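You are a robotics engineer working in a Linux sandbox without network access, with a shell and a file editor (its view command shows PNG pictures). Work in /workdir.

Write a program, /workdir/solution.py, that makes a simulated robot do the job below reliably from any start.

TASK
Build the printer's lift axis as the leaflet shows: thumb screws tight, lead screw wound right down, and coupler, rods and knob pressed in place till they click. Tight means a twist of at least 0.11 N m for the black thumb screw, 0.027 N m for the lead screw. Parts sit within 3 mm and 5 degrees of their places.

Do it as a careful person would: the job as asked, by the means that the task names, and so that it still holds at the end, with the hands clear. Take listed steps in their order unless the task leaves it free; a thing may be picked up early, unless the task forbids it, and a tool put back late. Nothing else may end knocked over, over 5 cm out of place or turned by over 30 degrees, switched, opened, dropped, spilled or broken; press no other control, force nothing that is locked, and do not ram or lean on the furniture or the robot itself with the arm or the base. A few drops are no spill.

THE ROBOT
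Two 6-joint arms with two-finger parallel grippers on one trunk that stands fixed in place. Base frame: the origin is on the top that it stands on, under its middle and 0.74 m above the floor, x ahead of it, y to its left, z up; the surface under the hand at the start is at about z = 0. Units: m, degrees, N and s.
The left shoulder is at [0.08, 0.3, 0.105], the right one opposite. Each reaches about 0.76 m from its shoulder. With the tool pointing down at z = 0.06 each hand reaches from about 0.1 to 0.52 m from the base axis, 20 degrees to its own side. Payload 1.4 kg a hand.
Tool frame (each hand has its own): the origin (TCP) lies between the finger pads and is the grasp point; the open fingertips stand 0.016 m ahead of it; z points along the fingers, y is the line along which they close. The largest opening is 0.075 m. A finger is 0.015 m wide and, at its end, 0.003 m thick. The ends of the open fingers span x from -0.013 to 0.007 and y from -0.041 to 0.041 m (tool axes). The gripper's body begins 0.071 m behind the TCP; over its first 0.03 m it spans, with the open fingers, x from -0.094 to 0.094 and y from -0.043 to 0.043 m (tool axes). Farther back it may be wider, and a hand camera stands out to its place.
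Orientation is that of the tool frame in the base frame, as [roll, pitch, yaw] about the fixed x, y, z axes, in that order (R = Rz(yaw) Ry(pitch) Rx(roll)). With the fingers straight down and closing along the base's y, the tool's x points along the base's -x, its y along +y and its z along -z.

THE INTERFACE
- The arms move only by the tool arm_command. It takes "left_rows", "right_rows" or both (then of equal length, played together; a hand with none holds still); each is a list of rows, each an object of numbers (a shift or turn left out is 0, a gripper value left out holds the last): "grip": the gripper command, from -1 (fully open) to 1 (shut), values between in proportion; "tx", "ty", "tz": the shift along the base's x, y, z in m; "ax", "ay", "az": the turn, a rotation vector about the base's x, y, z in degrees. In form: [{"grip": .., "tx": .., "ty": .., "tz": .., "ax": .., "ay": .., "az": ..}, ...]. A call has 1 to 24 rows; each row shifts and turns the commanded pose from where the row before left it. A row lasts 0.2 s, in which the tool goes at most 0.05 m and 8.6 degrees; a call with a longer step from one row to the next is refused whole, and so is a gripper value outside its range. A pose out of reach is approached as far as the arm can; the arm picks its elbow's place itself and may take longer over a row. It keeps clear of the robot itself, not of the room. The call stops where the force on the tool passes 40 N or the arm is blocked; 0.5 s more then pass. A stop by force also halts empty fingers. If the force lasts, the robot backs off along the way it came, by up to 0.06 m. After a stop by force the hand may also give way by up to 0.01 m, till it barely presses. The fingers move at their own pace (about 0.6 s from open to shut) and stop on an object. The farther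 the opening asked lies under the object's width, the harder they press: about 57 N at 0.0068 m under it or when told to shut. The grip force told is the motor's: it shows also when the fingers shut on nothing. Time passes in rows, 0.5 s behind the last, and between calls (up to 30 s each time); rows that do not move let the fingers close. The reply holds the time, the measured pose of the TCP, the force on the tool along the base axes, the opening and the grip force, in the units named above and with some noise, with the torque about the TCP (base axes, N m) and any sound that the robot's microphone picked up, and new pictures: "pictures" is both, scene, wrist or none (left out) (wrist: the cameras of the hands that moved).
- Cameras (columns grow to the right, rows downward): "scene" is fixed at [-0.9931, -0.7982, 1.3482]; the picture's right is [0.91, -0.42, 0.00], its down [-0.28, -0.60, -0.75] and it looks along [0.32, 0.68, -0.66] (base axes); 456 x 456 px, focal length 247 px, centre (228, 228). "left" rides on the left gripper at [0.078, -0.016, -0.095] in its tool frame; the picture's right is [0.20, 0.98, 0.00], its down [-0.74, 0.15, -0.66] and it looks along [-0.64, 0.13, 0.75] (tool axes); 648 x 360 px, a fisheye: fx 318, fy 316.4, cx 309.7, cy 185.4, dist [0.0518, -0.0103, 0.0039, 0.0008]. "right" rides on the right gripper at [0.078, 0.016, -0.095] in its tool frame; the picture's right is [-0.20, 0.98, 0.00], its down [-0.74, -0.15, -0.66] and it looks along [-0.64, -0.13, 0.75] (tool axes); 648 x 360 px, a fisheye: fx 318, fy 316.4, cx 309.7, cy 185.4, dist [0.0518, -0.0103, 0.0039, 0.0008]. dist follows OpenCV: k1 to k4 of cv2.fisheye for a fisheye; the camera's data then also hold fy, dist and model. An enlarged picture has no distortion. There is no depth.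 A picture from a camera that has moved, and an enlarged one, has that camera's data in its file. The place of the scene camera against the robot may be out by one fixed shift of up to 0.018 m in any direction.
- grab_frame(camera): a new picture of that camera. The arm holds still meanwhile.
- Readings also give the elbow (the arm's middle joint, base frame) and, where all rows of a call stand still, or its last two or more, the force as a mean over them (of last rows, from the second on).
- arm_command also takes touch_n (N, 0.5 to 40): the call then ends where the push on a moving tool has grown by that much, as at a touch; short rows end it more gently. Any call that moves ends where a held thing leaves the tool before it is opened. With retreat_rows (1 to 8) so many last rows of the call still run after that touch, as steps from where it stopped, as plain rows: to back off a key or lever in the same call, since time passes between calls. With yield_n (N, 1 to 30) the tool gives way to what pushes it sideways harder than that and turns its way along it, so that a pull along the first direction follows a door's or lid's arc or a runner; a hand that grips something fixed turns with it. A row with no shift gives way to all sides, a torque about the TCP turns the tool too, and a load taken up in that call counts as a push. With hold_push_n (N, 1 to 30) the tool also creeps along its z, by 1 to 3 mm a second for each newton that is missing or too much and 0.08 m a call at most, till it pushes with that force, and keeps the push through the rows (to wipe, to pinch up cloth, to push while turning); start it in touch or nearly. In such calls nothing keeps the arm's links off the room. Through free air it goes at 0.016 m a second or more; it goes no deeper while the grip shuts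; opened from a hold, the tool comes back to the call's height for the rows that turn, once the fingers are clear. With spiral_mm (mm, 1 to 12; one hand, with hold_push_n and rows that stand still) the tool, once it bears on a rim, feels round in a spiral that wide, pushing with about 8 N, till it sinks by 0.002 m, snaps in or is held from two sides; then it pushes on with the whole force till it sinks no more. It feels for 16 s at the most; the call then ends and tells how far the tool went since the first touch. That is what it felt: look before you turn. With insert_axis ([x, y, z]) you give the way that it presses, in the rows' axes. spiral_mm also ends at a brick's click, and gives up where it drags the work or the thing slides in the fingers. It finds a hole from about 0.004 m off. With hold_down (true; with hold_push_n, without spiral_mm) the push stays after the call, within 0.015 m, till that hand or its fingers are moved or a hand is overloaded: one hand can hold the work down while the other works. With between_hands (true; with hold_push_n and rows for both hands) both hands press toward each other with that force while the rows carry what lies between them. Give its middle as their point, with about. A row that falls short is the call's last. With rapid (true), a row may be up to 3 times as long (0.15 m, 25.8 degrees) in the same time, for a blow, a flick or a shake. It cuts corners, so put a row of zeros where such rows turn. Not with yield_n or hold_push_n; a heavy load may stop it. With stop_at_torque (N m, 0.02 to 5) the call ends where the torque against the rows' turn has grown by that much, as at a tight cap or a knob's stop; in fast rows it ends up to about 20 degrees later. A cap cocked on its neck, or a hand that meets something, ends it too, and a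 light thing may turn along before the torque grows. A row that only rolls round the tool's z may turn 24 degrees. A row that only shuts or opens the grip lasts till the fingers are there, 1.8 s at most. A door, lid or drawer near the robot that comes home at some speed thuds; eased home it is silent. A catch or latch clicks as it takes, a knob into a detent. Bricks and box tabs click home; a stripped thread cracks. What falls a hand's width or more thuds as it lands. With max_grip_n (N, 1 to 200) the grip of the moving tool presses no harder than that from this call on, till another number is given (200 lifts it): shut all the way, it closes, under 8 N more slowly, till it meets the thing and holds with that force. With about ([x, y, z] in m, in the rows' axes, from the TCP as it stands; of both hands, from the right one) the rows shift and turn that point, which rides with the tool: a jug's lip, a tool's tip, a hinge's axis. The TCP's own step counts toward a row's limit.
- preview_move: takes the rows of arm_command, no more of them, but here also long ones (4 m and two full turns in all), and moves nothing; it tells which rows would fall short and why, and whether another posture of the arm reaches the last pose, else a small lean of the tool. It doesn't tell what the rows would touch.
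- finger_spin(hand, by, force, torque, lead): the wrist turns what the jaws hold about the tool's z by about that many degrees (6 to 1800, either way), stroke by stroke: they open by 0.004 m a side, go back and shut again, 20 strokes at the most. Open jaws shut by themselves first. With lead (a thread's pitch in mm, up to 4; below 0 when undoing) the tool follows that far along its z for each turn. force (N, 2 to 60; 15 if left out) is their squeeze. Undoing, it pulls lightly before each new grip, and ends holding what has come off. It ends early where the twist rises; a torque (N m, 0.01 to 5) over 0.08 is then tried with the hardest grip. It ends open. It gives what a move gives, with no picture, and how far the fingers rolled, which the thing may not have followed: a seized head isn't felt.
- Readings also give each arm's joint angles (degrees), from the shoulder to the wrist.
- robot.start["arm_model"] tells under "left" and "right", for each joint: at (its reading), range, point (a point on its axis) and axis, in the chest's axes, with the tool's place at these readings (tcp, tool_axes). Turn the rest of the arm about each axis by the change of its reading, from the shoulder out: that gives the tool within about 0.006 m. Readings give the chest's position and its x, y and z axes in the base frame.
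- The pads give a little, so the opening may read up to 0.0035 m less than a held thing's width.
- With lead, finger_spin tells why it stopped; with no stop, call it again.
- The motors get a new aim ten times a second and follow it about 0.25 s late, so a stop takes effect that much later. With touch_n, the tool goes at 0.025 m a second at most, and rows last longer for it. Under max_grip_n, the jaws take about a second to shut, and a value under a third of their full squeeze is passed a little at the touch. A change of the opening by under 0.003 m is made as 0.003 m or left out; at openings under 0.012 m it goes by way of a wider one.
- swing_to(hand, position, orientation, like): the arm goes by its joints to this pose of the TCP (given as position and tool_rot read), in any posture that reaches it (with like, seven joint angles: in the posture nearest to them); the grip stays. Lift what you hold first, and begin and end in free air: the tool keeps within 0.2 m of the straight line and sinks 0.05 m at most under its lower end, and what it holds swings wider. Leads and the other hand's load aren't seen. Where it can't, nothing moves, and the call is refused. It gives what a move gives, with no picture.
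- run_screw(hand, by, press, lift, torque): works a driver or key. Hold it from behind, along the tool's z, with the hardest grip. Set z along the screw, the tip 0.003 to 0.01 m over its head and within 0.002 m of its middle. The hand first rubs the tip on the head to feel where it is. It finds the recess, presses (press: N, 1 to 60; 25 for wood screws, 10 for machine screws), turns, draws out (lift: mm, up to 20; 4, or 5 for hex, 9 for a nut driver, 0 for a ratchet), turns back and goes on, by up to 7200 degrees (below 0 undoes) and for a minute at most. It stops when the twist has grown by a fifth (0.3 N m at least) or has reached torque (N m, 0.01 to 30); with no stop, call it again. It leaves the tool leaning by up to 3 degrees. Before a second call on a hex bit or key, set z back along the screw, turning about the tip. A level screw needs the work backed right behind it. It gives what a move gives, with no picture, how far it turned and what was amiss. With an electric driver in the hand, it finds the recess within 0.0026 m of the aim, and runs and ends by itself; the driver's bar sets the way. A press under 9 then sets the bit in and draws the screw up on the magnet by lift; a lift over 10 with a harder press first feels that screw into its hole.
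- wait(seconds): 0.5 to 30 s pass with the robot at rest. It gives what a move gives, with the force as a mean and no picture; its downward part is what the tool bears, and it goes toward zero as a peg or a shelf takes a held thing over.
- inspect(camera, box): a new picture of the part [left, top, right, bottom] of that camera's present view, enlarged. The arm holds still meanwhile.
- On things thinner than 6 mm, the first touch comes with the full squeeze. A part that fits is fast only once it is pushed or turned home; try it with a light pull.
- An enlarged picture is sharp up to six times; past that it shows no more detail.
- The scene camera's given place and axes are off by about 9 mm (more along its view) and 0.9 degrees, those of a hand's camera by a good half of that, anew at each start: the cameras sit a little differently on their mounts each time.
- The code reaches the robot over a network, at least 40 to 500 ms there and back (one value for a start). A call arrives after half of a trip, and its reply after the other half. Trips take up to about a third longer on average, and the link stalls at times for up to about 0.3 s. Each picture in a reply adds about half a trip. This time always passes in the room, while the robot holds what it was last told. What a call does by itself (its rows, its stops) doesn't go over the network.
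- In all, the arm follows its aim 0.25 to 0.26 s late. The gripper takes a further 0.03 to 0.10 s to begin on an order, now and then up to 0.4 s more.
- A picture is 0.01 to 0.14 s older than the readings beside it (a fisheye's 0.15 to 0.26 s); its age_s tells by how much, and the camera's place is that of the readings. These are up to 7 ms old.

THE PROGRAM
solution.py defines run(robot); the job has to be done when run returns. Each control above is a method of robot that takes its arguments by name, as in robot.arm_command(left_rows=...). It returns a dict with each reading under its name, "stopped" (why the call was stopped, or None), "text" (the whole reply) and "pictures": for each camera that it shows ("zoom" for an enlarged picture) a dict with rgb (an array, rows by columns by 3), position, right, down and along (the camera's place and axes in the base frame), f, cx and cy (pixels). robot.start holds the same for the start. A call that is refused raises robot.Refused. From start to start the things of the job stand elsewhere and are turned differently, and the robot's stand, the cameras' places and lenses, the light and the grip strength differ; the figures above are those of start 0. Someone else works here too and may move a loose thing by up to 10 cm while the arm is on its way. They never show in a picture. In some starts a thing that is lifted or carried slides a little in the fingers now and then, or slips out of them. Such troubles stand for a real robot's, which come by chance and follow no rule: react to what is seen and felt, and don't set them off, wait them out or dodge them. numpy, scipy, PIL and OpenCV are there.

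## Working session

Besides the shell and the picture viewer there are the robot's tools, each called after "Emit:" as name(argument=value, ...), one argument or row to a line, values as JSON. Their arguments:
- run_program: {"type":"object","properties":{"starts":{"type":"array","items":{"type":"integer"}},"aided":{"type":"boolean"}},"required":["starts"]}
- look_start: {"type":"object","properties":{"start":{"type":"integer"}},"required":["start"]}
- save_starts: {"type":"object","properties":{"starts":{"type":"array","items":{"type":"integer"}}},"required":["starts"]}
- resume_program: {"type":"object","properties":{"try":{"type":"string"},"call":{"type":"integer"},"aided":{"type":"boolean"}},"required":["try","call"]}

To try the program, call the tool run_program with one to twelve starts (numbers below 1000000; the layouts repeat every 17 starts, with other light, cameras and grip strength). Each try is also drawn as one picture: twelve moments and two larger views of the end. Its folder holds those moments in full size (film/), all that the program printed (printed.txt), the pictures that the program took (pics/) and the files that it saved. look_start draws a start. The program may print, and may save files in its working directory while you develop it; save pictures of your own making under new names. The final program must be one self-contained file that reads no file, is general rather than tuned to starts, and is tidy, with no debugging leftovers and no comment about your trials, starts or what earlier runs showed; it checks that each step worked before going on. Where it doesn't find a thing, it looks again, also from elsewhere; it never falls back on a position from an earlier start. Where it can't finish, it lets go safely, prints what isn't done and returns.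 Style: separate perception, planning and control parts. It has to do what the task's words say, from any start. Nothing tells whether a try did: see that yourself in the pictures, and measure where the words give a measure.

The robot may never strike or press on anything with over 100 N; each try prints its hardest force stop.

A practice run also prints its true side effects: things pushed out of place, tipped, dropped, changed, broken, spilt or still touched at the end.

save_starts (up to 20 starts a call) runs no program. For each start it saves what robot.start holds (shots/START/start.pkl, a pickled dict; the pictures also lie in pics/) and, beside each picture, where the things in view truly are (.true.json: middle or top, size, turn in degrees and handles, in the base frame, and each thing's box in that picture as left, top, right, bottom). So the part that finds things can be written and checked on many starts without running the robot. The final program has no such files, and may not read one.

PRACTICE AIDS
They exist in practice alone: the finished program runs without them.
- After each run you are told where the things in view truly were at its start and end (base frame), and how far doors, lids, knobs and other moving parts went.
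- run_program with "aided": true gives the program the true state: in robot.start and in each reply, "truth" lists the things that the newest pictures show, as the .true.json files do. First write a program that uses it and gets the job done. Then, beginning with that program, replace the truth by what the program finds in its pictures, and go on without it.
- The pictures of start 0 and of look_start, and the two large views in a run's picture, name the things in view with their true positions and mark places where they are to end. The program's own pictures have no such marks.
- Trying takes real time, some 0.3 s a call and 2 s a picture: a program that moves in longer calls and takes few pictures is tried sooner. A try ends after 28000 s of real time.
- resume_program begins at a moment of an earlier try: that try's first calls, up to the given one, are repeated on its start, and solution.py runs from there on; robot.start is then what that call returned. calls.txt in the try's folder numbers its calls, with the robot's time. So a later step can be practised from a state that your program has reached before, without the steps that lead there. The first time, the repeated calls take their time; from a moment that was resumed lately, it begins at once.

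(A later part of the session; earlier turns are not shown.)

```bash
cd /workdir; cat dev/src/i_skills.py
```

```text
# Joint angles of the left arm, high above everything, from which its camera sees its side of the table.
SURVEY_POSTURES = np.array([[-24, -14, 93, 79, 15, -52], [-52, -26, 101, 77, 27, -58], [-28, 4, 68, 67, 28, -107],
                            [10, -30, 96, 77, 11, -71], [45, -35, 113, 75, 43, -101], [65, -5, 99, 71, 37, -105],
                            [52, -1, 77, 83, -11, 103], [10, -36, 96, 82, -32, 105]], float)
PARKED = np.array([42.0, -26, 100, 78, 0, 0])
UNSEEN = [Block(shift(0.3, 0, 0.09), (1, 1, 0.09)), Block(shift(0.68, 0, 0.14), (0.3, 1, 0.135))]


def pecks_for(name):
    """Small changes of a part's pose by which it is tried at a narrow place, in their order."""
    near, far = ([shift(radius * np.cos(a), radius * np.sin(a)) for a in np.radians([0, 180, 90, 270]) + radius / MM]
                 for radius in (1.3 * MM, 2.4 * MM))
    turns = [turn(Z, angle) for angle in (1.6, -1.6, 3, -3) if symmetry_of(name)]
    return [np.eye(4)] * 2 + turns[:2] + near + turns[2:] + far


def mirrored(hand, q):
    return q * [SIDE[hand], 1, 1, 1, SIDE[hand], SIDE[hand]]


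class Hands:
    """What the two arms can do with the parts."""

    def __init__(self, link, belief, eyes, planner):
        self.link, self.belief, self.eyes, self.planner = link, belief, eyes, planner
        self.arms, self.hold = {hand: Arm(link, belief, hand) for hand in HANDS}, {}

    # ---- Getting about

    def travel(self, hand, q, berth=0.018):
        arm = self.arms[hand]
        space = self.planner.space(hand)
        for share in (1.0, 0.55, 0.25):
            route = space.route(arm.joints(), q, share * berth)
            if route is not None:
                for posture in route:
                    arm.follow([posture], min(1.0, 2 * share), rest=int(np.array_equal(posture, q)))
                return
        raise NoWay(f'the {hand} arm finds no free way')

    def rise(self, hand):
        """Lifts a hand from where it stands at the start, clear of what may be between its fingers."""
        arm = self.arms[hand]
        start = arm.pose()
        x, y = start[:2, 3]
        for place, tilt, pace in (((x, y, 0.14), 3, 0.5), ((x - 0.01, y, 0.23), 23, 1), ((min(x, 0.26), y, 0.23), 23, 1)):
            arm.glide(shift(*place) @ turn(Y, -tilt) @ frame(start[:3, :3]), pace=pace, rest=0)

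    def assume(self, hand, posture):
        """Goes high above the table to a posture that is given for the left arm."""
        offsets = self.belief.errors[hand][0]
        q = np.clip(mirrored(hand, posture), LOWEST + offsets + 3, HIGHEST + offsets - 3)
        if np.abs(q - self.arms[hand].joints()).max() > 6:
            self.travel(hand, q, 0.025)

    def park(self, hand):
        self.assume(hand, PARKED)

    def approach(self, hand, poses):
        """Goes to the first of these tool poses, with the other arm out of the way of them all."""
        q = self.belief.solve(hand, np.array(poses))
        if np.isnan(q).any():
            raise Setback('a pose is out of reach')
        mine, other = self.planner.body(hand, q), self.planner.body(OTHER[hand])
        if (cdist(mine[0], other[0]) - mine[1][:, None] - other[1]).min() < 0.04:
            self.park(OTHER[hand])
        try:
            self.travel(hand, q[0])
        except NoWay:
            self.park(OTHER[hand])
            self.travel(hand, q[0])

    def take_post(self, hand, postures, costs):
        """Goes to the best of some postures that can be reached; tells whether there was one."""
        for best in np.argsort(costs)[:4]:
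            if self.planner.space(hand).route(self.arms[hand].joints(), postures[best]) is not None:
                self.travel(hand, postures[best])
                return True
        return False

    def watch(self, hand, target, others_postures, along=None):
        """Points a hand's camera at a spot, clear of where the other arm will work; tells whether it could."""
        self.open_wide(hand)
        for way in (along, None) if along is not None else (None,):
            if self.take_post(hand, *self.planner.lookouts(hand, target, (0.22, 0.28, 0.35, 0.43), (20, 32, 45, 58), others_postures, along=way)):
                self.open_wide(hand)
                return True
        return False

    # ---- Taking and leaving

    def open_to(self, hand, opening):
        if abs(self.arms[hand].opening() - opening) > 0.0025:
            self.arms[hand].grip(opening, 200)

    def open_wide(self, hand):
        """Gets empty fingers out of their camera's view, if there is room."""
        if self.planner.space(hand, opening=FULL_OPENING).clearance(self.arms[hand].joints())[0] > 0.008:
            self.open_to(hand, FULL_OPENING)

    def take(self, name, move):
        arm, lift = self.arms[move.hand], self.planner.lift_for(name)
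        self.grasp(name, move)
        arm.carry(WEIGHTS.get(kind_of(name), 0.2))
        arm.glide(moved(arm.pose(), lift * Z), pace=0.4)

    def grasp(self, name, move):
        hand, arm = move.hand, self.arms[move.hand]
        self.belief.reframe(name, move.spin)
        planned, doubts = self.belief.pose(name) @ move.grasp, resting_doubts(name, self.belief.pose(name))
        self.approach(hand, [move.hold.backed(planned), planned])
        self.open_to(hand, move.hold.width + move.hold.spare)
        seen = self.eyes.track([hand], name, doubts)
        if seen is False:
            raise Missing(name)
        goal = self.belief.pose(name) @ move.grasp
        if norm(goal[:3, 3] - planned[:3, 3]) > 0.008 or angle_between(goal[:3, 1], planned[:3, 1]) > 10:
            raise Setback(f'the {name} has moved')
        arm.glide(move.hold.backed(goal, 0.35), PINCH)
        if self.eyes.track([hand], name, doubts[:1] if seen else doubts) is False:
            arm.glide(move.hold.backed(goal), PINCH)
            raise Missing(name)
        self.close_on(hand, name, move.hold, move.grasp)

    def close_on(self, hand, name, hold, grasp):
        arm, goal = self.arms[hand], self.belief.pose(name) @ grasp
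        arm.glide(goal, PINCH, pace=0.3)
        arm.settle(goal, PINCH, 0.0007)
        arm.grip(0.0, 200)
        TRACE('gripped', name=name, w=arm.opening(), miss=(arm.miss(goal, PINCH) * 1e3).round(1))
        self.hold[hand] = hold
        if not self.holds(hand):
            self.open_to(hand, hold.width + hold.spare)
            arm.glide(hold.backed(goal), PINCH)
            raise Missing(name)
        self.belief.hang(name, hand)
        self.belief.loosen(name, carried(grasp, spread([0.5, 2, 0.3], [2, 1, 2], PINCH)))
        self.belief.constrain(hand, name, inverse(grasp), np.linalg.inv(carried(grasp, spread([99, 0.25, 99], [0.3, 99, 0.3], PINCH))))

    def holds(self, hand):
        return -0.0045 < self.arms[hand].opening() - self.hold[hand].width < 0.002

    def let_go(self, hand, name, parent):
        arm = self.arms[hand]
        arm.grip(self.hold[hand].width + SPARE_TO_LEAVE, 200)
        self.belief.hang(name, parent)
        arm.carry(0.0)
        arm.glide(self.hold[hand].backed(arm.pose()))

    def dropped(self, hand):
        """The part that has slipped out of a hand, if any."""
        name = self.belief.held_by(hand)
        if name:
            self.link.call('wait', seconds=1.0)
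            if self.arms[hand].opening() < 0.5 * self.hold[hand].width:
                self.belief.hang(name, 'base')
                self.arms[hand].carry(0.0)
                return name
        return None


class NoWay(Setback):
    """An arm is hemmed in."""


class BadGrasp(Setback):
    """A part has to be set down and taken anew."""


class Missing(Setback):
    """A part is not where it was thought to be."""

    def __init__(self, name):
        super().__init__(f'the {name} is not where it was')
        self.name = name


def resting_doubts(name, pose):
    """By how much a part at rest may have shifted and turned about the vertical: a little, and more."""
    if symmetry_of(name) or is_lying(pose):
        turns = np.array([0.02, 0.02, 1.0])
    else:
        turns = np.array([0.5, 0.5, 0.02]) if kind_of(name) in ('rod', 'lead screw', 'screw') else np.full(3, 0.02)
    level = inverse(pose) @ frame(origin=apply(pose, heart_of(name)))
    return [carried(level, spread([size, size, 0.05], turns * size)) for size in (1.0, 6.0)]


class Fitting:
    """Brings one held part onto its seat, watched by both cameras."""

    def __init__(self, hands, hand, name, seat, in_place=False):
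        self.hands, self.belief, self.eyes, self.link = hands, hands.belief, hands.eyes, hands.link
        self.hand, self.arm, self.name, self.seat = hand, hands.arms[hand], name, seat
        self.grasp, self.offset, self.cameras = inverse(self.belief.local[name]), np.eye(4), [hand]
        self.clicks = self.link.clicks
        if in_place:
            pose = self.belief.relative(seat.parent, name)[0]
            self.goal, self.lowest = seat.pose @ turn(Z, yaw_of(inverse(seat.pose) @ pose)), 0.0
            return
        cost, spins, heights = hands.planner.leaving(hand, name, seat, hands.hold[hand], self.grasp[None])
        if not np.isfinite(cost[0]):
            raise BadGrasp(f'the {name} cannot reach its place in this grasp')
        self.goal, self.lowest = seat.pose @ spins[0], heights[0]

    def place(self):
        """The pose that the part is to have: its seat, shifted as its guides are."""
        pose = self.belief.pose(self.seat.parent) @ self.goal
        strays = [apply(self.belief.pose(guide) - self.belief.pose('foot') @ SEATS[guide].pose, top_of(guide))
                  for guide in self.seat.guides]
        return moved(pose, np.mean(strays, 0) * [1, 1, 0]) if strays else pose

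    def tool(self, height):
        return moved(self.place() @ self.offset, height * Z) @ inverse(self.belief.local[self.name])

    def tip(self):
        return self.belief.local[self.name][:3, 3]

    def height(self):
        return self.belief.pose(self.name)[2, 3] - self.place()[2, 3]

    def go(self, height, pace=0.4, **options):
        reply = self.arm.glide(self.tool(height), self.tip(), pace, **options)
        if not self.hands.holds(self.hand):
            raise Setback(f'the {self.name} is not in the fingers as it was')
        return reply

    def arrive(self):
        stations = [self.tool(height) for height in (self.seat.top + HOVER, self.lowest)]
        stations.append(self.hands.hold[self.hand].backed(stations[-1]))
        target = self.place()[:3, 3] + (self.seat.top + 0.006) * Z
        along = stations[0][:3, 1] if is_long(self.name) else None
        postures = self.belief.solve(self.hand, np.array(stations))
        if self.seat.parent != 'base' and self.hands.watch(OTHER[self.hand], target, postures, along):
            self.cameras.append(OTHER[self.hand])
        self.hands.approach(self.hand, stations)

    def look(self):
        parent = self.seat.parent
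        if parent != 'base' and self.eyes.track(self.cameras[::-1], parent, resting_doubts(parent, np.eye(4))) is False:
            raise Missing(parent)
        for guide in self.seat.guides:
            self.eyes.track(self.cameras, guide, [spread([0.2, 0.2, 0.05], [0.1, 0.1, 0.3 * bool(symmetry_of(guide))])])
        slides = [carried(self.grasp, spread(np.array([1, 0.2, 1]) * size, np.array([0.2, 2, 0.2]) * size, PINCH)) for size in (0.7, 4)]
        self.eyes.track(self.cameras[::-1] if is_long(self.name) else self.cameras, self.name, slides)

    def enter(self, entry):
        """Feels the part past a narrow place."""
        depth = min(0.006, entry - self.lowest + 0.003)
        for attempt, offset in enumerate(pecks_for(self.name)):
            if attempt:
                self.go(entry + 0.005)
            if attempt < 2 and entry == self.seat.top or attempt == 1:
                self.look()
            self.offset = offset
            self.go(entry + 0.004)
            miss = self.arm.settle(self.tool(entry + 0.002), self.tip())
            if miss > 0.005:
                break
            self.go(entry - depth, 0.12, push=0.0)
            TRACE('enter', name=self.name, attempt=attempt, miss=miss * 1e3, past=(entry - self.height()) * 1e3, F=self.link.force(self.hand))
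            if self.height() < entry - min(0.003, entry - self.lowest - 0.001):
                return
        raise Setback(f'the {self.name} does not go in')

    def lower(self):
        """Brings the part down to where it is let go; where that fails, it is drawn out again."""
        try:
            if not len(self.seat.entries):
                self.look()
                self.go(self.lowest + 0.006)
                self.arm.settle(self.tool(self.lowest + 0.004), self.tip())
            for entry in self.seat.entries[self.seat.entries > self.lowest]:
                self.enter(entry)
            floor = max(self.lowest, self.seat.rest)
            self.go(floor + 0.002, 0.3, push=0.0)
            self.go(floor - 0.002 * (self.lowest <= self.seat.rest), 0.15, push=0.0)
            TRACE('lowered', name=self.name, height=self.height() * 1e3, floor=floor * 1e3, F=self.link.force(self.hand))
            if self.height() > floor + 0.006:
                raise Setback(f'the {self.name} sticks above its place')
        except Setback:
            if self.hands.holds(self.hand):
                self.arm.glide(moved(self.arm.pose(), max(0.001, self.seat.top + HOVER - self.height()) * Z), pace=0.3)
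            raise

    def clicked(self):
        return self.link.clicks > self.clicks

    def press(self):
        """Pushes harder step by step till the part clicks."""
        for push in np.arange(4, min(34, strongest_push(self.hand, self.arm.joints())), 3):
            if self.clicked() or self.go(self.height(), 0.25, push=push, rest=2)['stopped']:
                break
            TRACE('press', push=push, height=self.height() * 1e3, F=self.link.force(self.hand), lat=(self.arm.miss(self.tool(0), self.tip())[:2] * 1e3).round(1))
        self.go(self.height(), 0.4, push=0.0)

    def release(self):
        """Lets the part go, and notes where it should now lie."""
        try:
            self.hands.let_go(self.hand, self.name, self.seat.parent)
        finally:
            pose = moved(self.goal, self.seat.rest * (not self.clicked()) * Z)
            doubt = spread([0.7, 0.7, 2], [1, 1, 0.01 + bool(symmetry_of(self.name))])
            self.belief.put(self.name, self.seat.parent, pose, doubt if self.seat.parent != 'base' else 4 * resting_doubts(self.name, pose)[0])


class Winding:
    """Turns a screw home stroke by stroke."""

    def __init__(self, hands, name):
        self.hands, self.belief, self.eyes, self.link = hands, hands.belief, hands.eyes, hands.link
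        self.name, self.thread = name, SEATS[name].thread
        plan = hands.planner.strokes(name, SEATS[name])
        if plan is None:
            raise Setback(f'no hand can turn the {name}')
        self.hand, self.grasp, self.angles, self.door = plan
        self.arm, self.cameras, self.strokes = hands.arms[self.hand], [self.hand], 0
        self.opening = self.thread.hold.width + self.thread.hold.spare
        hands.hold[self.hand] = self.thread.hold

    def __enter__(self):
        stations = [self.thread.hold.backed(self.tool(self.door))] + [self.tool(angle) for angle in self.angles[::3]]
        target = apply(self.tool(self.door), PINCH)
        if self.hands.watch(OTHER[self.hand], target, self.belief.solve(self.hand, np.array(stations))):
            self.cameras.append(OTHER[self.hand])
        self.hands.approach(self.hand, stations)
        self.hands.open_to(self.hand, self.opening)
        self.look()
        self.arm.glide(self.tool(self.door), PINCH)
        return self

    def __exit__(self, *_):
        self.hands.open_to(self.hand, self.opening)
        self.swing(self.door)
        self.arm.glide(self.thread.hold.backed(self.arm.pose()))

    def height(self):
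        return self.hands.planner.misfit(self.name)[0][2]

    def tool(self, angle, sunk=0.0):
        above = max(0.0, self.height() - self.thread.follow) + sunk
        pinch = apply(self.grasp, PINCH)[2] * Z
        return frame(origin=apply(self.belief.pose(self.name), pinch - above * Z) - pinch) @ turn(Z, angle) @ self.grasp

    def angle(self):
        middle = self.angles.mean()
        return middle + wrap(yaw_of(self.arm.pose() @ inverse(self.grasp)) - middle)

    def look(self):
        if self.eyes.track(self.cameras, 'foot', resting_doubts('foot', np.eye(4))) is False:
            raise Missing('foot')
        doubts = [spread([0.05, 0.05, size], 0.01) for size in ((0.01,) if is_long(self.name) else (0.6, 4.0))]
        if self.eyes.track(self.cameras, self.name, doubts) is False:
            raise Missing(self.name)

    def arc(self, end):
        start = self.angle()
        return np.linspace(start, end, 2 + int(abs(end - start) / 10))[1:]

    def swing(self, end):
        self.arm.follow(self.arm.postures([self.tool(angle) for angle in self.arc(end)]))

    def stroke(self, **options):
        """Takes a new grip and turns; gives the angle, the twist at its end, and whether something stopped it."""
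        self.swing(self.angles[0])
        self.strokes += 1
        if self.strokes % 3 == 0:
            self.look()
        self.arm.settle(self.tool(self.angles[0]), PINCH, 0.0008, 3)
        self.arm.grip(0.0, self.thread.squeeze)
        if not self.hands.holds(self.hand):
            raise Missing(self.name)
        start, angles = self.angle(), self.arc(self.angles[-1])
        sinks = np.minimum(self.thread.pitch * (start - angles) / 360, max(0.0, self.height() + 0.001))
        reply = self.arm.follow(self.arm.postures([self.tool(*aim) for aim in zip(angles, sinks)]), 0.9, push=0.5, **options)
        turned, twist = start - self.angle(), self.link.readings[self.hand + '_moment'][2]
        self.belief.reframe(self.name, shift(z=-min(sinks[-1], self.thread.pitch * turned / 360)))
        TRACE('stroke', name=self.name, height=self.height() * 1e3, turned=turned, twist=twist, F=self.link.force(self.hand), miss=(self.arm.miss(self.tool(self.angle()), PINCH) * 1e3).round(1))
        self.arm.glide(self.tool(self.angle() + 2), PINCH, push=0.0, rest=0)
        self.arm.grip(self.opening, 200)
        return turned, twist, reply['stopped']

    def degrees_left(self):
        return 360 * max(0.0, self.height()) / self.thread.pitch

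    def till_stopped(self, times):
        """Winds till the twist has ended so many strokes in a row."""
        allowance, stops = 1.5 * self.degrees_left() + 1500, 0
        while stops < times:
            turned, _, stopped = self.stroke(stop_at_torque=self.thread.twist)
            stops, allowance = stops + 1 if stopped else 0, allowance - max(turned, 60)
            if allowance < 0:
                raise Setback(f'the {self.name} does not come tight')

    def till_slipping(self):
        """Winds all the way down and on till the fingers slip on the screw, which they do at more than its twist."""
        left, twists = self.degrees_left(), []
        while left > 0:
            turned, twist, _ = self.stroke()
            left -= max(turned, 20)
            twists.append(twist)
        free, felt = np.median(twists[:-1]) if len(twists) > 3 else 0.0, 0
        for _ in range(5):
            felt += self.stroke()[1] > free + self.thread.twist
            if felt == 2:
                return
        raise Setback(f'the {self.name} does not come tight')


def seat_at(x, y, z, yaw=0.0):
    return shift(x * MM, y * MM, z * MM) @ turn(Z, yaw)


THUMB_THREAD = Thread(0.8, Hold(17, (27,), spare=9), squeeze=45, twist=0.15, follow=6)
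LEAD_THREAD = Thread(8, Hold(8, (128, 120, 112, 104), spare=14, way_out=SIDEWAYS), squeeze=30, twist=0.04)
SEATS = {
    'motor': Seat(seat_at(0, 0, 8), [20]),
    'strap': Seat(seat_at(0, 0, 46, 90), [22, 2], ['motor']),
    'screw 1': Seat(seat_at(0, POST_Y, 36.7), [17.5], ['strap'], rest=5.3, fall=5, thread=THUMB_THREAD),
    'screw 2': Seat(seat_at(0, -POST_Y, 36.7), [17.5], ['strap'], rest=5.3, fall=5, thread=THUMB_THREAD),
    'coupler': Seat(seat_at(0, 0, 57.5), [10.5], ['motor'], rest=2, push=16),
    'rod 1': Seat(seat_at(ROD_X, 0, 8), [20], rest=2, push=20),
    'rod 2': Seat(seat_at(-ROD_X, 0, 8), [20], rest=2, push=20),
    'sleeve 1': Seat(seat_at(ROD_X, 0, 28), [150], ['rod 1'], fall=46),
    'sleeve 2': Seat(seat_at(-ROD_X, 0, 28), [150], ['rod 2'], fall=46),
    'carriage': Seat(seat_at(0, 0, 88), [90], ['rod 1', 'rod 2'], fall=46),
    'bushing 1': Seat(seat_at(ROD_X, 0, 89), [89, 15], ['rod 1'], fall=10),
    'bushing 2': Seat(seat_at(-ROD_X, 0, 89), [89, 15], ['rod 2'], fall=10),
    'lead screw': Seat(seat_at(0, 0, 70.5), [37.5], ['carriage'], rest=32, thread=LEAD_THREAD),
    'top block': Seat(seat_at(0, 0, 166), [39.5, 12], ['rod 1', 'rod 2', 'lead screw'], fall=5),
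    'knob': Seat(seat_at(0, 0, 193.5), [12], ['lead screw'], rest=2, push=16),
}
```

```bash
cd /workdir; cat dev/src/j_find.py dev/src/j_job.py
```

```text
# The parts that lie loose on the table, the larger ones first, and where the stand has a hole to fit each of the others.
LOOSE = ('stand', 'carriage', 'top block', 'strap', 'motor', 'knob', 'coupler', 'bushing 1', 'bushing 2', 'sleeve 1', 'sleeve 2')
RACKED = {'rod 1': seat_at(84, 0, 5), 'rod 2': seat_at(42, 0, 5), 'lead screw': seat_at(0, 0, 5),
          'screw 1': seat_at(-42, 0, 9.8), 'screw 2': seat_at(-84, 0, 9.8)}
LOOSE_IN_HOLE = spread([0.4, 0.4, 0.6], [1.3, 1.3, 0.01])
SEATED_DOUBTS = [spread(0.01, 0.01), spread([1.5, 1.5, 8], [3, 3, 4])]


class Finder:
    """Finds the parts: roughly in wide pictures from several places, then exactly in a close one."""

    def __init__(self, hands):
        self.hands, self.belief, self.eyes, self.planner = hands, hands.belief, hands.eyes, hands.planner
        self.sightings = {hand: [] for hand in HANDS}

    def survey(self):
        """Learns the arms' errors, the places of all parts, and what else stands on the table."""
        for hand in HANDS:
            self.hands.rise(hand)
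        shots = self.look_round()
        if 'foot' not in self.belief.local:
            shots += self.look_round(-12)
        if 'foot' not in self.belief.local:
            raise Setback('the foot is not to be seen')
        for hand in HANDS:
            self.calibrate(hand, 4)
        table = TableMap(self.belief, shots, known=['foot'])
        for name in LOOSE:
            for pose in self.candidates(table, name)[:1]:
                self.belief.put(name, 'base', pose, spread(5, 5))
        tall = [Block(self.belief.pose(name), (0.11, 0.022, 0.18)) for name in self.belief.parts() if name == 'stand']
        self.planner.clutter = [Clutter(TableMap(self.belief, shots, known=self.belief.parts())), *tall]
        for hand in HANDS:
            self.calibrate(hand, 8)
        table = TableMap(self.belief, shots, known=['foot'])
        for name in sorted(set(LOOSE) & set(self.belief.parts()), key=lambda name: -self.belief.pose(name)[1, 3]):
            self.find_among(name, self.candidates(table, name, self.belief.pose(name)[:3, 3]))
        self.empty_stand()
        for again in (False, True):
            if again and not set(SEATS) <= set(self.belief.local):
                shots = self.look_round()
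                table = TableMap(self.belief, shots, known=['foot'])
            for name in SEATS:
                if name not in self.belief.local:
                    self.find_among(name, self.candidates(table, name))
        self.planner.clutter = [Clutter(TableMap(self.belief, shots, known=self.belief.parts()))]
        TRACE('survey', shots=shots)

    def look_round(self, turned=0):
        """Wide pictures of the whole table from high above it."""
        shots = []
        for hand in HANDS[::-1]:
            self.hands.park(OTHER[hand])
            if not self.sightings[hand]:
                self.eyes.measure_fingers(hand)
            for posture in SURVEY_POSTURES:
                self.hands.assume(hand, posture + [turned, 0, 0, 0, 0, 0])
                shots.append(self.eyes.shot(hand))
                if len(self.sightings[hand]) < 8:
                    self.sight_foot(hand, shots[-1].view)
        return shots

    def sight_foot(self, hand, view=None):
        if self.sightings[hand]:
            seen = self.eyes.measure(hand, 'foot', least_support=0.55)
        else:
            seen = self.eyes.spot_foot(hand, view or self.eyes.wide(hand))
        if seen:
            self.sightings[hand].append(self.belief.true_joints(hand))

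    def calibrate(self, hand, count):
        """Looks at the foot from postures unlike those so far, till it has been seen so often."""
        target, tried = apply(self.belief.pose('foot'), 0.02 * Z), list(self.sightings[hand])
        while len(self.sightings[hand]) < count and len(tried) < count + 6:
            self.hands.park(OTHER[hand])
            q, cost = self.planner.lookouts(hand, target, (0.2, 0.26, 0.32, 0.39, 0.46), (40, 52, 64, 76), berth=0.0295)
            if not self.hands.take_post(hand, q, cost - (cdist(q, tried).min(1) / 25 if tried else 0)):
                break
            tried.append(self.belief.true_joints(hand))
            self.sight_foot(hand)

    def candidates(self, table, name, near=None):
        """Poses at which the map suggests a part and nothing else is known; the kit lies round its foot."""
        near, blocks = self.belief.pose('foot')[:3, 3] if near is None else near, TRUNK + self.planner.parts(name)
        found = []
        for merit, pose in table.candidates(name):
            heart = apply(pose, heart_of(name))
            if min(block.distance(np.array([[*heart[:2], block.pose[2, 3]]]))[0] for block in blocks) > 0.004:
                found.append((0.5 * norm(heart - near) - merit, pose))
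        return [pose for _, pose in sorted(found, key=lambda candidate: candidate[0])]

    def find_among(self, name, poses):
        """Looks closely at the likeliest of some poses, each from up to two places; true when the part is found."""
        for pose in poses[:3]:
            heart, tried = apply(pose, heart_of(name)), []
            for _ in range(2):
                self.belief.put(name, 'base', pose, spread(5, 5))
                hand = self.view_of(heart, tried, (0.17, 0.21, 0.26, 0.32) if reach_of(name) < 0.1 else (0.28, 0.34))
                self.belief.put(name, 'base', on_table(*heart[:2], yaw_of(pose) * bool(symmetry_of(name))), spread([5, 5, 0.3], 0.05))
                before = self.belief.snapshot()
                if hand and self.eyes.identify(hand, name) and (name not in ('coupler', 'lead screw') or self.tell_ends(name)):
                    return True
                self.belief.go_back(before)
        self.belief.forget(name)
        return False

    def tell_ends(self, name):
        """Tells a coupler's ends apart by its bores and a lead screw's by its thread; true once that is done."""
        tried = []
        for _ in range(3):
            pose = self.belief.pose(name)
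            hand = self.view_of(apply(pose, heart_of(name)), tried, (0.15, 0.19, 0.24, 0.3), (22, 32, 42, 54, 70),
                                pose[:3, 2] if name == 'coupler' else None)
            if hand and self.eyes.track([hand], name, resting_doubts(name, pose)):
                as_thought = self.eyes.read_bore(hand, name) if name == 'coupler' else self.eyes.thread_is_low(hand, name)
                if as_thought is False:
                    self.belief.reframe(name, end_for_end(name))
                if as_thought is not None:
                    return True
        return False

    def view_of(self, target, tried, distances, elevations=(42, 54, 66), along=None):
        """Points the handier camera at a spot from a place not yet tried; gives its hand."""
        for hand in sorted(HANDS, key=lambda hand: norm(target - shoulder(hand))):
            self.hands.park(OTHER[hand])
            q, cost = self.planner.lookouts(hand, target, distances, elevations, tried=tried, along=along)
            if self.hands.take_post(hand, q, cost):
                tried.append(self.belief.pose(camera_of(hand))[:3, 3])
                return hand
        return None

    def empty_stand(self):
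        """Finds which parts stand in the stand's holes."""
        if 'stand' not in self.belief.local:
            return
        tried, unsure = [], list(RACKED)
        for _ in range(3):
            hand = self.view_of(apply(self.belief.pose('stand'), 0.1 * Z), tried, (0.28, 0.33, 0.38), (26, 34, 42),
                                self.belief.pose('stand')[:3, 1])
            stand = hand and self.belief.relative(camera_of(hand), 'stand')[0]
            view = hand and self.eyes.close(hand, apply(stand, list(itertools.product((-0.115, 0.115), (-0.025, 0.025), (0, 0.18)))))
            if not view or not self.eyes.measure(hand, 'stand', view):
                continue
            if len(unsure) == len(RACKED):
                self.eyes.orient_stand(hand, view, [RACKED['rod 1'], RACKED['rod 2']])
            for name in list(unsure):
                self.belief.put(name, 'stand', RACKED[name], LOOSE_IN_HOLE)
                seen = self.eyes.measure(hand, name, view)
                if not seen:
                    self.belief.forget(name)
                if seen or seen is False and kind_of(name) == 'screw':
                    unsure.remove(name)
            if not unsure:
                break

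    def sight(self, name, doubts=None):
        """Looks at a part where it should be, from up to three places; gives the hand that saw it, or None."""
        tried, denied = [], 0
        distances = (0.17, 0.21, 0.26, 0.32) if reach_of(name) < 0.08 else (0.26, 0.32, 0.38)
        while len(tried) < 3 and denied < 2:
            pose = self.belief.pose(name)
            hand = self.view_of(apply(pose, heart_of(name)), tried, distances, (22, 34, 46, 58))
            if not hand:
                break
            if self.belief.parent[name] != 'base':
                self.eyes.track([hand], self.belief.parent[name], resting_doubts('foot', np.eye(4)))
            seen = self.eyes.track([hand], name, doubts or resting_doubts(name, pose))
            if seen:
                return hand
            denied += seen is False
        return None

    def gauge(self, name, cameras):
        """Measures how high the lead screw stands by the end of its thread; true once that is done."""
        tried = []
        for attempt in range(4):
            if attempt:
                cameras = [self.view_of(apply(self.belief.pose(name), THREAD_END * Z), tried, (0.18, 0.23, 0.29), (12, 22, 34))]
            for hand in filter(None, cameras):
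                rise = self.eyes.thread_rise(hand, name) if self.eyes.measure(hand, name) else None
                if rise is not None:
                    self.belief.reframe(name, shift(z=rise))
                    return True
        return False

    def refind(self, name):
        """Finds a part that was missed: where it was, with what it stands in, or elsewhere."""
        parent = self.belief.parent.get(name)
        if parent in ('foot', 'stand') and not self.sight(parent):
            self.search(parent)
        if not (parent and self.sight(name, SEATED_DOUBTS if parent == 'foot' else None)):
            self.search(name)

    def search(self, name):
        """Finds a part anew, and with it the parts that it carries."""
        if name not in self.belief.local:
            return self.scour(name, None, 0.065)
        last = self.belief.pose(name)
        riders = {rider: self.belief.local[rider] for rider in self.belief.parts() if self.belief.parent[rider] == name}
        tallest = max([0.065] + [apply(pose, top_of(rider))[2] for rider, pose in riders.items()])
        for part in (name, *riders):
            self.belief.forget(part)
        try:
            self.scour(name, apply(last, heart_of(name)) * [1, 1, 0], tallest)
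        finally:
            if name in ('foot', 'stand'):
                if name not in self.belief.local:
                    self.belief.put(name, 'base', last, resting_doubts(name, last)[1])
                self.belief.reframe(name, turn(Z, 180 * (self.belief.pose(name)[:3, 0] @ last[:3, 0] < 0)))
            for rider, pose in riders.items():
                self.belief.put(rider, name, pose, LOOSE_IN_HOLE)

    def scour(self, name, last, height):
        """Searches round the place where a part was last, then the whole table; the arms stay above its height."""
        clutter = self.planner.clutter
        try:
            for everywhere in (False, False, True) if last is not None else (True,):
                keep_off = [] if last is None else [Block(shift(*last), (*[0.12 + reach_of(name)] * 2, height), True)]
                if everywhere:
                    self.planner.clutter = clutter + keep_off + [Block(shift(0.3, 0, 0), (1, 1, 0.065))]
                    shots = self.look_round()
                else:
                    self.planner.clutter, shots, tried = clutter + keep_off, [], []
                    for _ in range(3):
                        hand = self.view_of(last, tried, (0.28, 0.33, 0.4), (50, 62, 74))
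                        shots += [self.eyes.shot(hand)] if hand else []
                self.planner.clutter = clutter + keep_off * (height > 0.07)
                poses = self.candidates(TableMap(self.belief, shots, known=self.belief.parts()), name, last) if shots else []
                taken = lambda pose: clutter[0].distance(apply(pose, heart_of(name))[None] * [1, 1, 0])[0] <= 0
                if self.find_among(name, [pose for pose in poses if last is None or not taken(pose)]):
                    if last is None:
                        clutter[0].erase(blocks_of(name, self.belief.pose(name)), 0.02)
                    return
        finally:
            self.planner.clutter = clutter
        raise Setback(f'the {name} is not to be found')


# ======================================================================================
# The job
# ======================================================================================

TRIES = 8
MISHAPS = (Setback, ArithmeticError, LookupError, ValueError)


class Job:
    """The steps of the leaflet, each checked and tried again after a setback."""

    def __init__(self, robot):
        self.belief = Belief()
        self.link = Link(robot, self.belief)
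        self.eyes, self.planner = Eyes(self.link, self.belief), Planner(self.link, self.belief)
        self.hands = Hands(self.link, self.belief, self.eyes, self.planner)
        self.finder = Finder(self.hands)
        self.cameras, self.clicked, self.lost = [], set(), []
        self.steps = [('find the parts', self.finder.survey), ('turn the foot into reach', self.ready_foot)]
        for name in SEATS:
            self.steps.append((f'fit the {name}', self.fit, name))
            if name == 'screw 2':
                self.steps += [('run screw 1 in', self.tighten, 'screw 1', 1), ('tighten screw 2', self.tighten, 'screw 2', 3),
                               ('tighten screw 1', self.tighten, 'screw 1', 3)]
            if name == 'lead screw':
                self.steps.append(('wind the lead screw down', self.wind_down, name))

    def run(self):
        try:
            while self.steps:
                TRACE('step', title=self.steps[0][0], job=self)
                self.persist(*self.steps[0][1:])
                self.steps.pop(0)
            print('The lift axis is built.')
        except MISHAPS as mishap:
            print(f'Stopped, as {mishap}. Not done:', ', '.join(step[0] for step in self.steps))
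        self.withdraw()

    # ---- Setbacks

    def persist(self, action, *arguments):
        mishap = None
        for attempt in range(TRIES):
            try:
                if mishap:
                    self.recover(mishap, attempt)
                return action(*arguments)
            except MISHAPS as new:
                mishap = new
                TRACE('mishap', error=new)
        raise mishap

    def recover(self, mishap, attempt):
        """Finds what has been dropped or moved, and sets a part down whose grasp does not serve."""
        for hand in HANDS:
            self.hands.arms[hand].find_aim()
            name = self.hands.dropped(hand)
            if name:
                self.note_fall(name)
                self.hands.open_to(hand, self.hands.hold[hand].width + SPARE_TO_LEAVE)
        if isinstance(mishap, Missing):
            self.lost.append(mishap.name)
        while self.lost:
            self.finder.refind(self.lost[0])
            self.lost = [name for name in self.lost if name != self.lost[0]]
        if isinstance(mishap, BadGrasp) or attempt % 3 == 0:
            for hand in HANDS:
                self.set_down(hand)

    def note_fall(self, name):
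        """A part that slips out right above its seat is first looked for there."""
        self.lost.append(name)
        if name in SEATS:
            seat, pose = SEATS[name], self.belief.relative('foot', name)[0]
            if norm((pose - seat.pose)[:2, 3]) < 0.006:
                self.belief.put(name, 'foot', moved(seat.pose, seat.rest * Z), spread([0.7, 0.7, 2], 1))

    def set_down(self, hand):
        name = self.belief.held_by(hand)
        if name:
            self.put(hand, name, self.planner.refuge(hand, name, self.hands.hold[hand]))

    def withdraw(self):
        """Empties the hands and takes them clear of the work."""
        for action, hand in itertools.product((self.set_down, self.hands.park), HANDS):
            try:
                self.hands.arms[hand].find_aim()
                self.hands.dropped(hand)
                action(hand)
            except MISHAPS as mishap:
                print(f'The {hand} hand is not clear, as {mishap}.')

    # ---- Steps

    def ready_foot(self):
        """Shifts and turns the foot a little where the hands could not reach all seats."""
        hand = self.belief.parent['foot']
        if hand in HANDS:
            self.set_down(hand)
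        site = self.planner.foot_site()
        move = site is not None and self.planner.direct('foot', self.belief.pose('foot'), Seat(site, parent='base'), hold_of('foot'))
        TRACE('site', site=site is not None and (site[:2, 3].round(3), round(yaw_of(site))), move=move and move.cost)
        if move:
            self.hands.take('foot', move)
            self.put(move.hand, 'foot', move.seat)
            if not self.finder.sight('foot'):
                raise Missing('foot')

    def fit(self, name):
        seat = SEATS[name]
        if name not in self.belief.local:
            raise Missing(name)
        if not self.sits(name):
            self.clicked.discard(name)
            self.put(self.fetch(name), name, seat)
            self.check(name)
        if seat.push and name not in self.clicked:
            self.press(name)
            self.check(name)
            if name not in self.clicked:
                raise Setback(f'the {name} does not click')

    def sits(self, name):
        """Whether a part lies on its seat as it should before it is pressed or wound."""
        if self.belief.parent[name] != 'foot':
            return False
        off, angle = self.planner.misfit(name)
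        loose = name not in self.clicked and SEATS[name].rest > 0
        return norm(off[:2]) < 0.003 + 0.004 * loose and -0.004 < off[2] < 0.003 + SEATS[name].rest * loose and angle < 4 + 3 * loose

    def check(self, name):
        seen = self.eyes.track(self.cameras, name, SEATED_DOUBTS) or self.finder.sight(name, SEATED_DOUBTS)
        TRACE('check', name=name, seen=seen, off=self.planner.misfit(name)[0] * 1e3, angle=self.planner.misfit(name)[1])
        if not seen:
            raise Missing(name)
        if name == 'coupler' and name not in self.clicked:
            self.finder.tell_ends(name)
        if not self.sits(name):
            raise Setback(f'the {name} does not sit in its place')

    def fetch(self, name):
        """Gets a part into a hand that can bring it to its seat; gives that hand."""
        for _ in range(4):
            if self.belief.parent[name] in HANDS:
                return self.belief.parent[name]
            move = self.planner.transfer(name, SEATS[name])
            if move is None:
                raise Missing(name)
            TRACE('move', name=name, hand=move.hand, cost=move.cost, tilt=180 - lean_of(move.grasp), pinch=apply(move.grasp, PINCH), relay=move.seat is not SEATS[name] and move.seat.pose[:3, 3].round(3).tolist())
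            self.hands.take(name, move)
            if move.seat is not SEATS[name]:
                self.put(move.hand, name, move.seat)
        raise Setback(f'the {name} does not come into a good grasp')

    def put(self, hand, name, seat):
        fitting = Fitting(self.hands, hand, name, seat)
        fitting.arrive()
        fitting.lower()
        self.finish(fitting)

    def press(self, name):
        move = self.planner.pressing(name, SEATS[name])
        if move is None:
            raise Setback(f'no hand can press the {name}')
        TRACE('pressing', name=name, hand=move.hand, cost=move.cost, tilt=180 - lean_of(move.grasp), pinch=apply(move.grasp, PINCH))
        self.hands.grasp(name, move)
        self.finish(Fitting(self.hands, move.hand, name, SEATS[name], in_place=True))

    def finish(self, fitting):
        try:
            if fitting.seat.push:
                fitting.press()
        finally:
            if fitting.seat.push and fitting.clicked():
                self.clicked.add(fitting.name)
            self.cameras = fitting.cameras
            fitting.release()

    def tighten(self, name, stops):
        self.fit(name)
        with Winding(self.hands, name) as winding:
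            winding.till_stopped(stops)
        self.cameras = winding.cameras
        self.belief.loosen(name, spread([0.1, 0.1, 1.5], 0.1))
        self.check(name)
        if winding.height() > 0.002:
            raise Setback(f'the {name} has stopped short of the strap')

    def wind_down(self, name):
        self.fit(name)
        with Winding(self.hands, name) as winding:
            winding.till_slipping()
        if not self.finder.gauge(name, winding.cameras[::-1]):
            raise Setback(f'the thread of the {name} is not to be seen')
        if winding.height() > 0.003:
            raise Setback(f'the {name} has stopped short of its place')
        self.belief.put(name, 'foot', SEATS[name].pose, spread(0.3, 0.1))


def run(robot):
    Job(robot).run()
```

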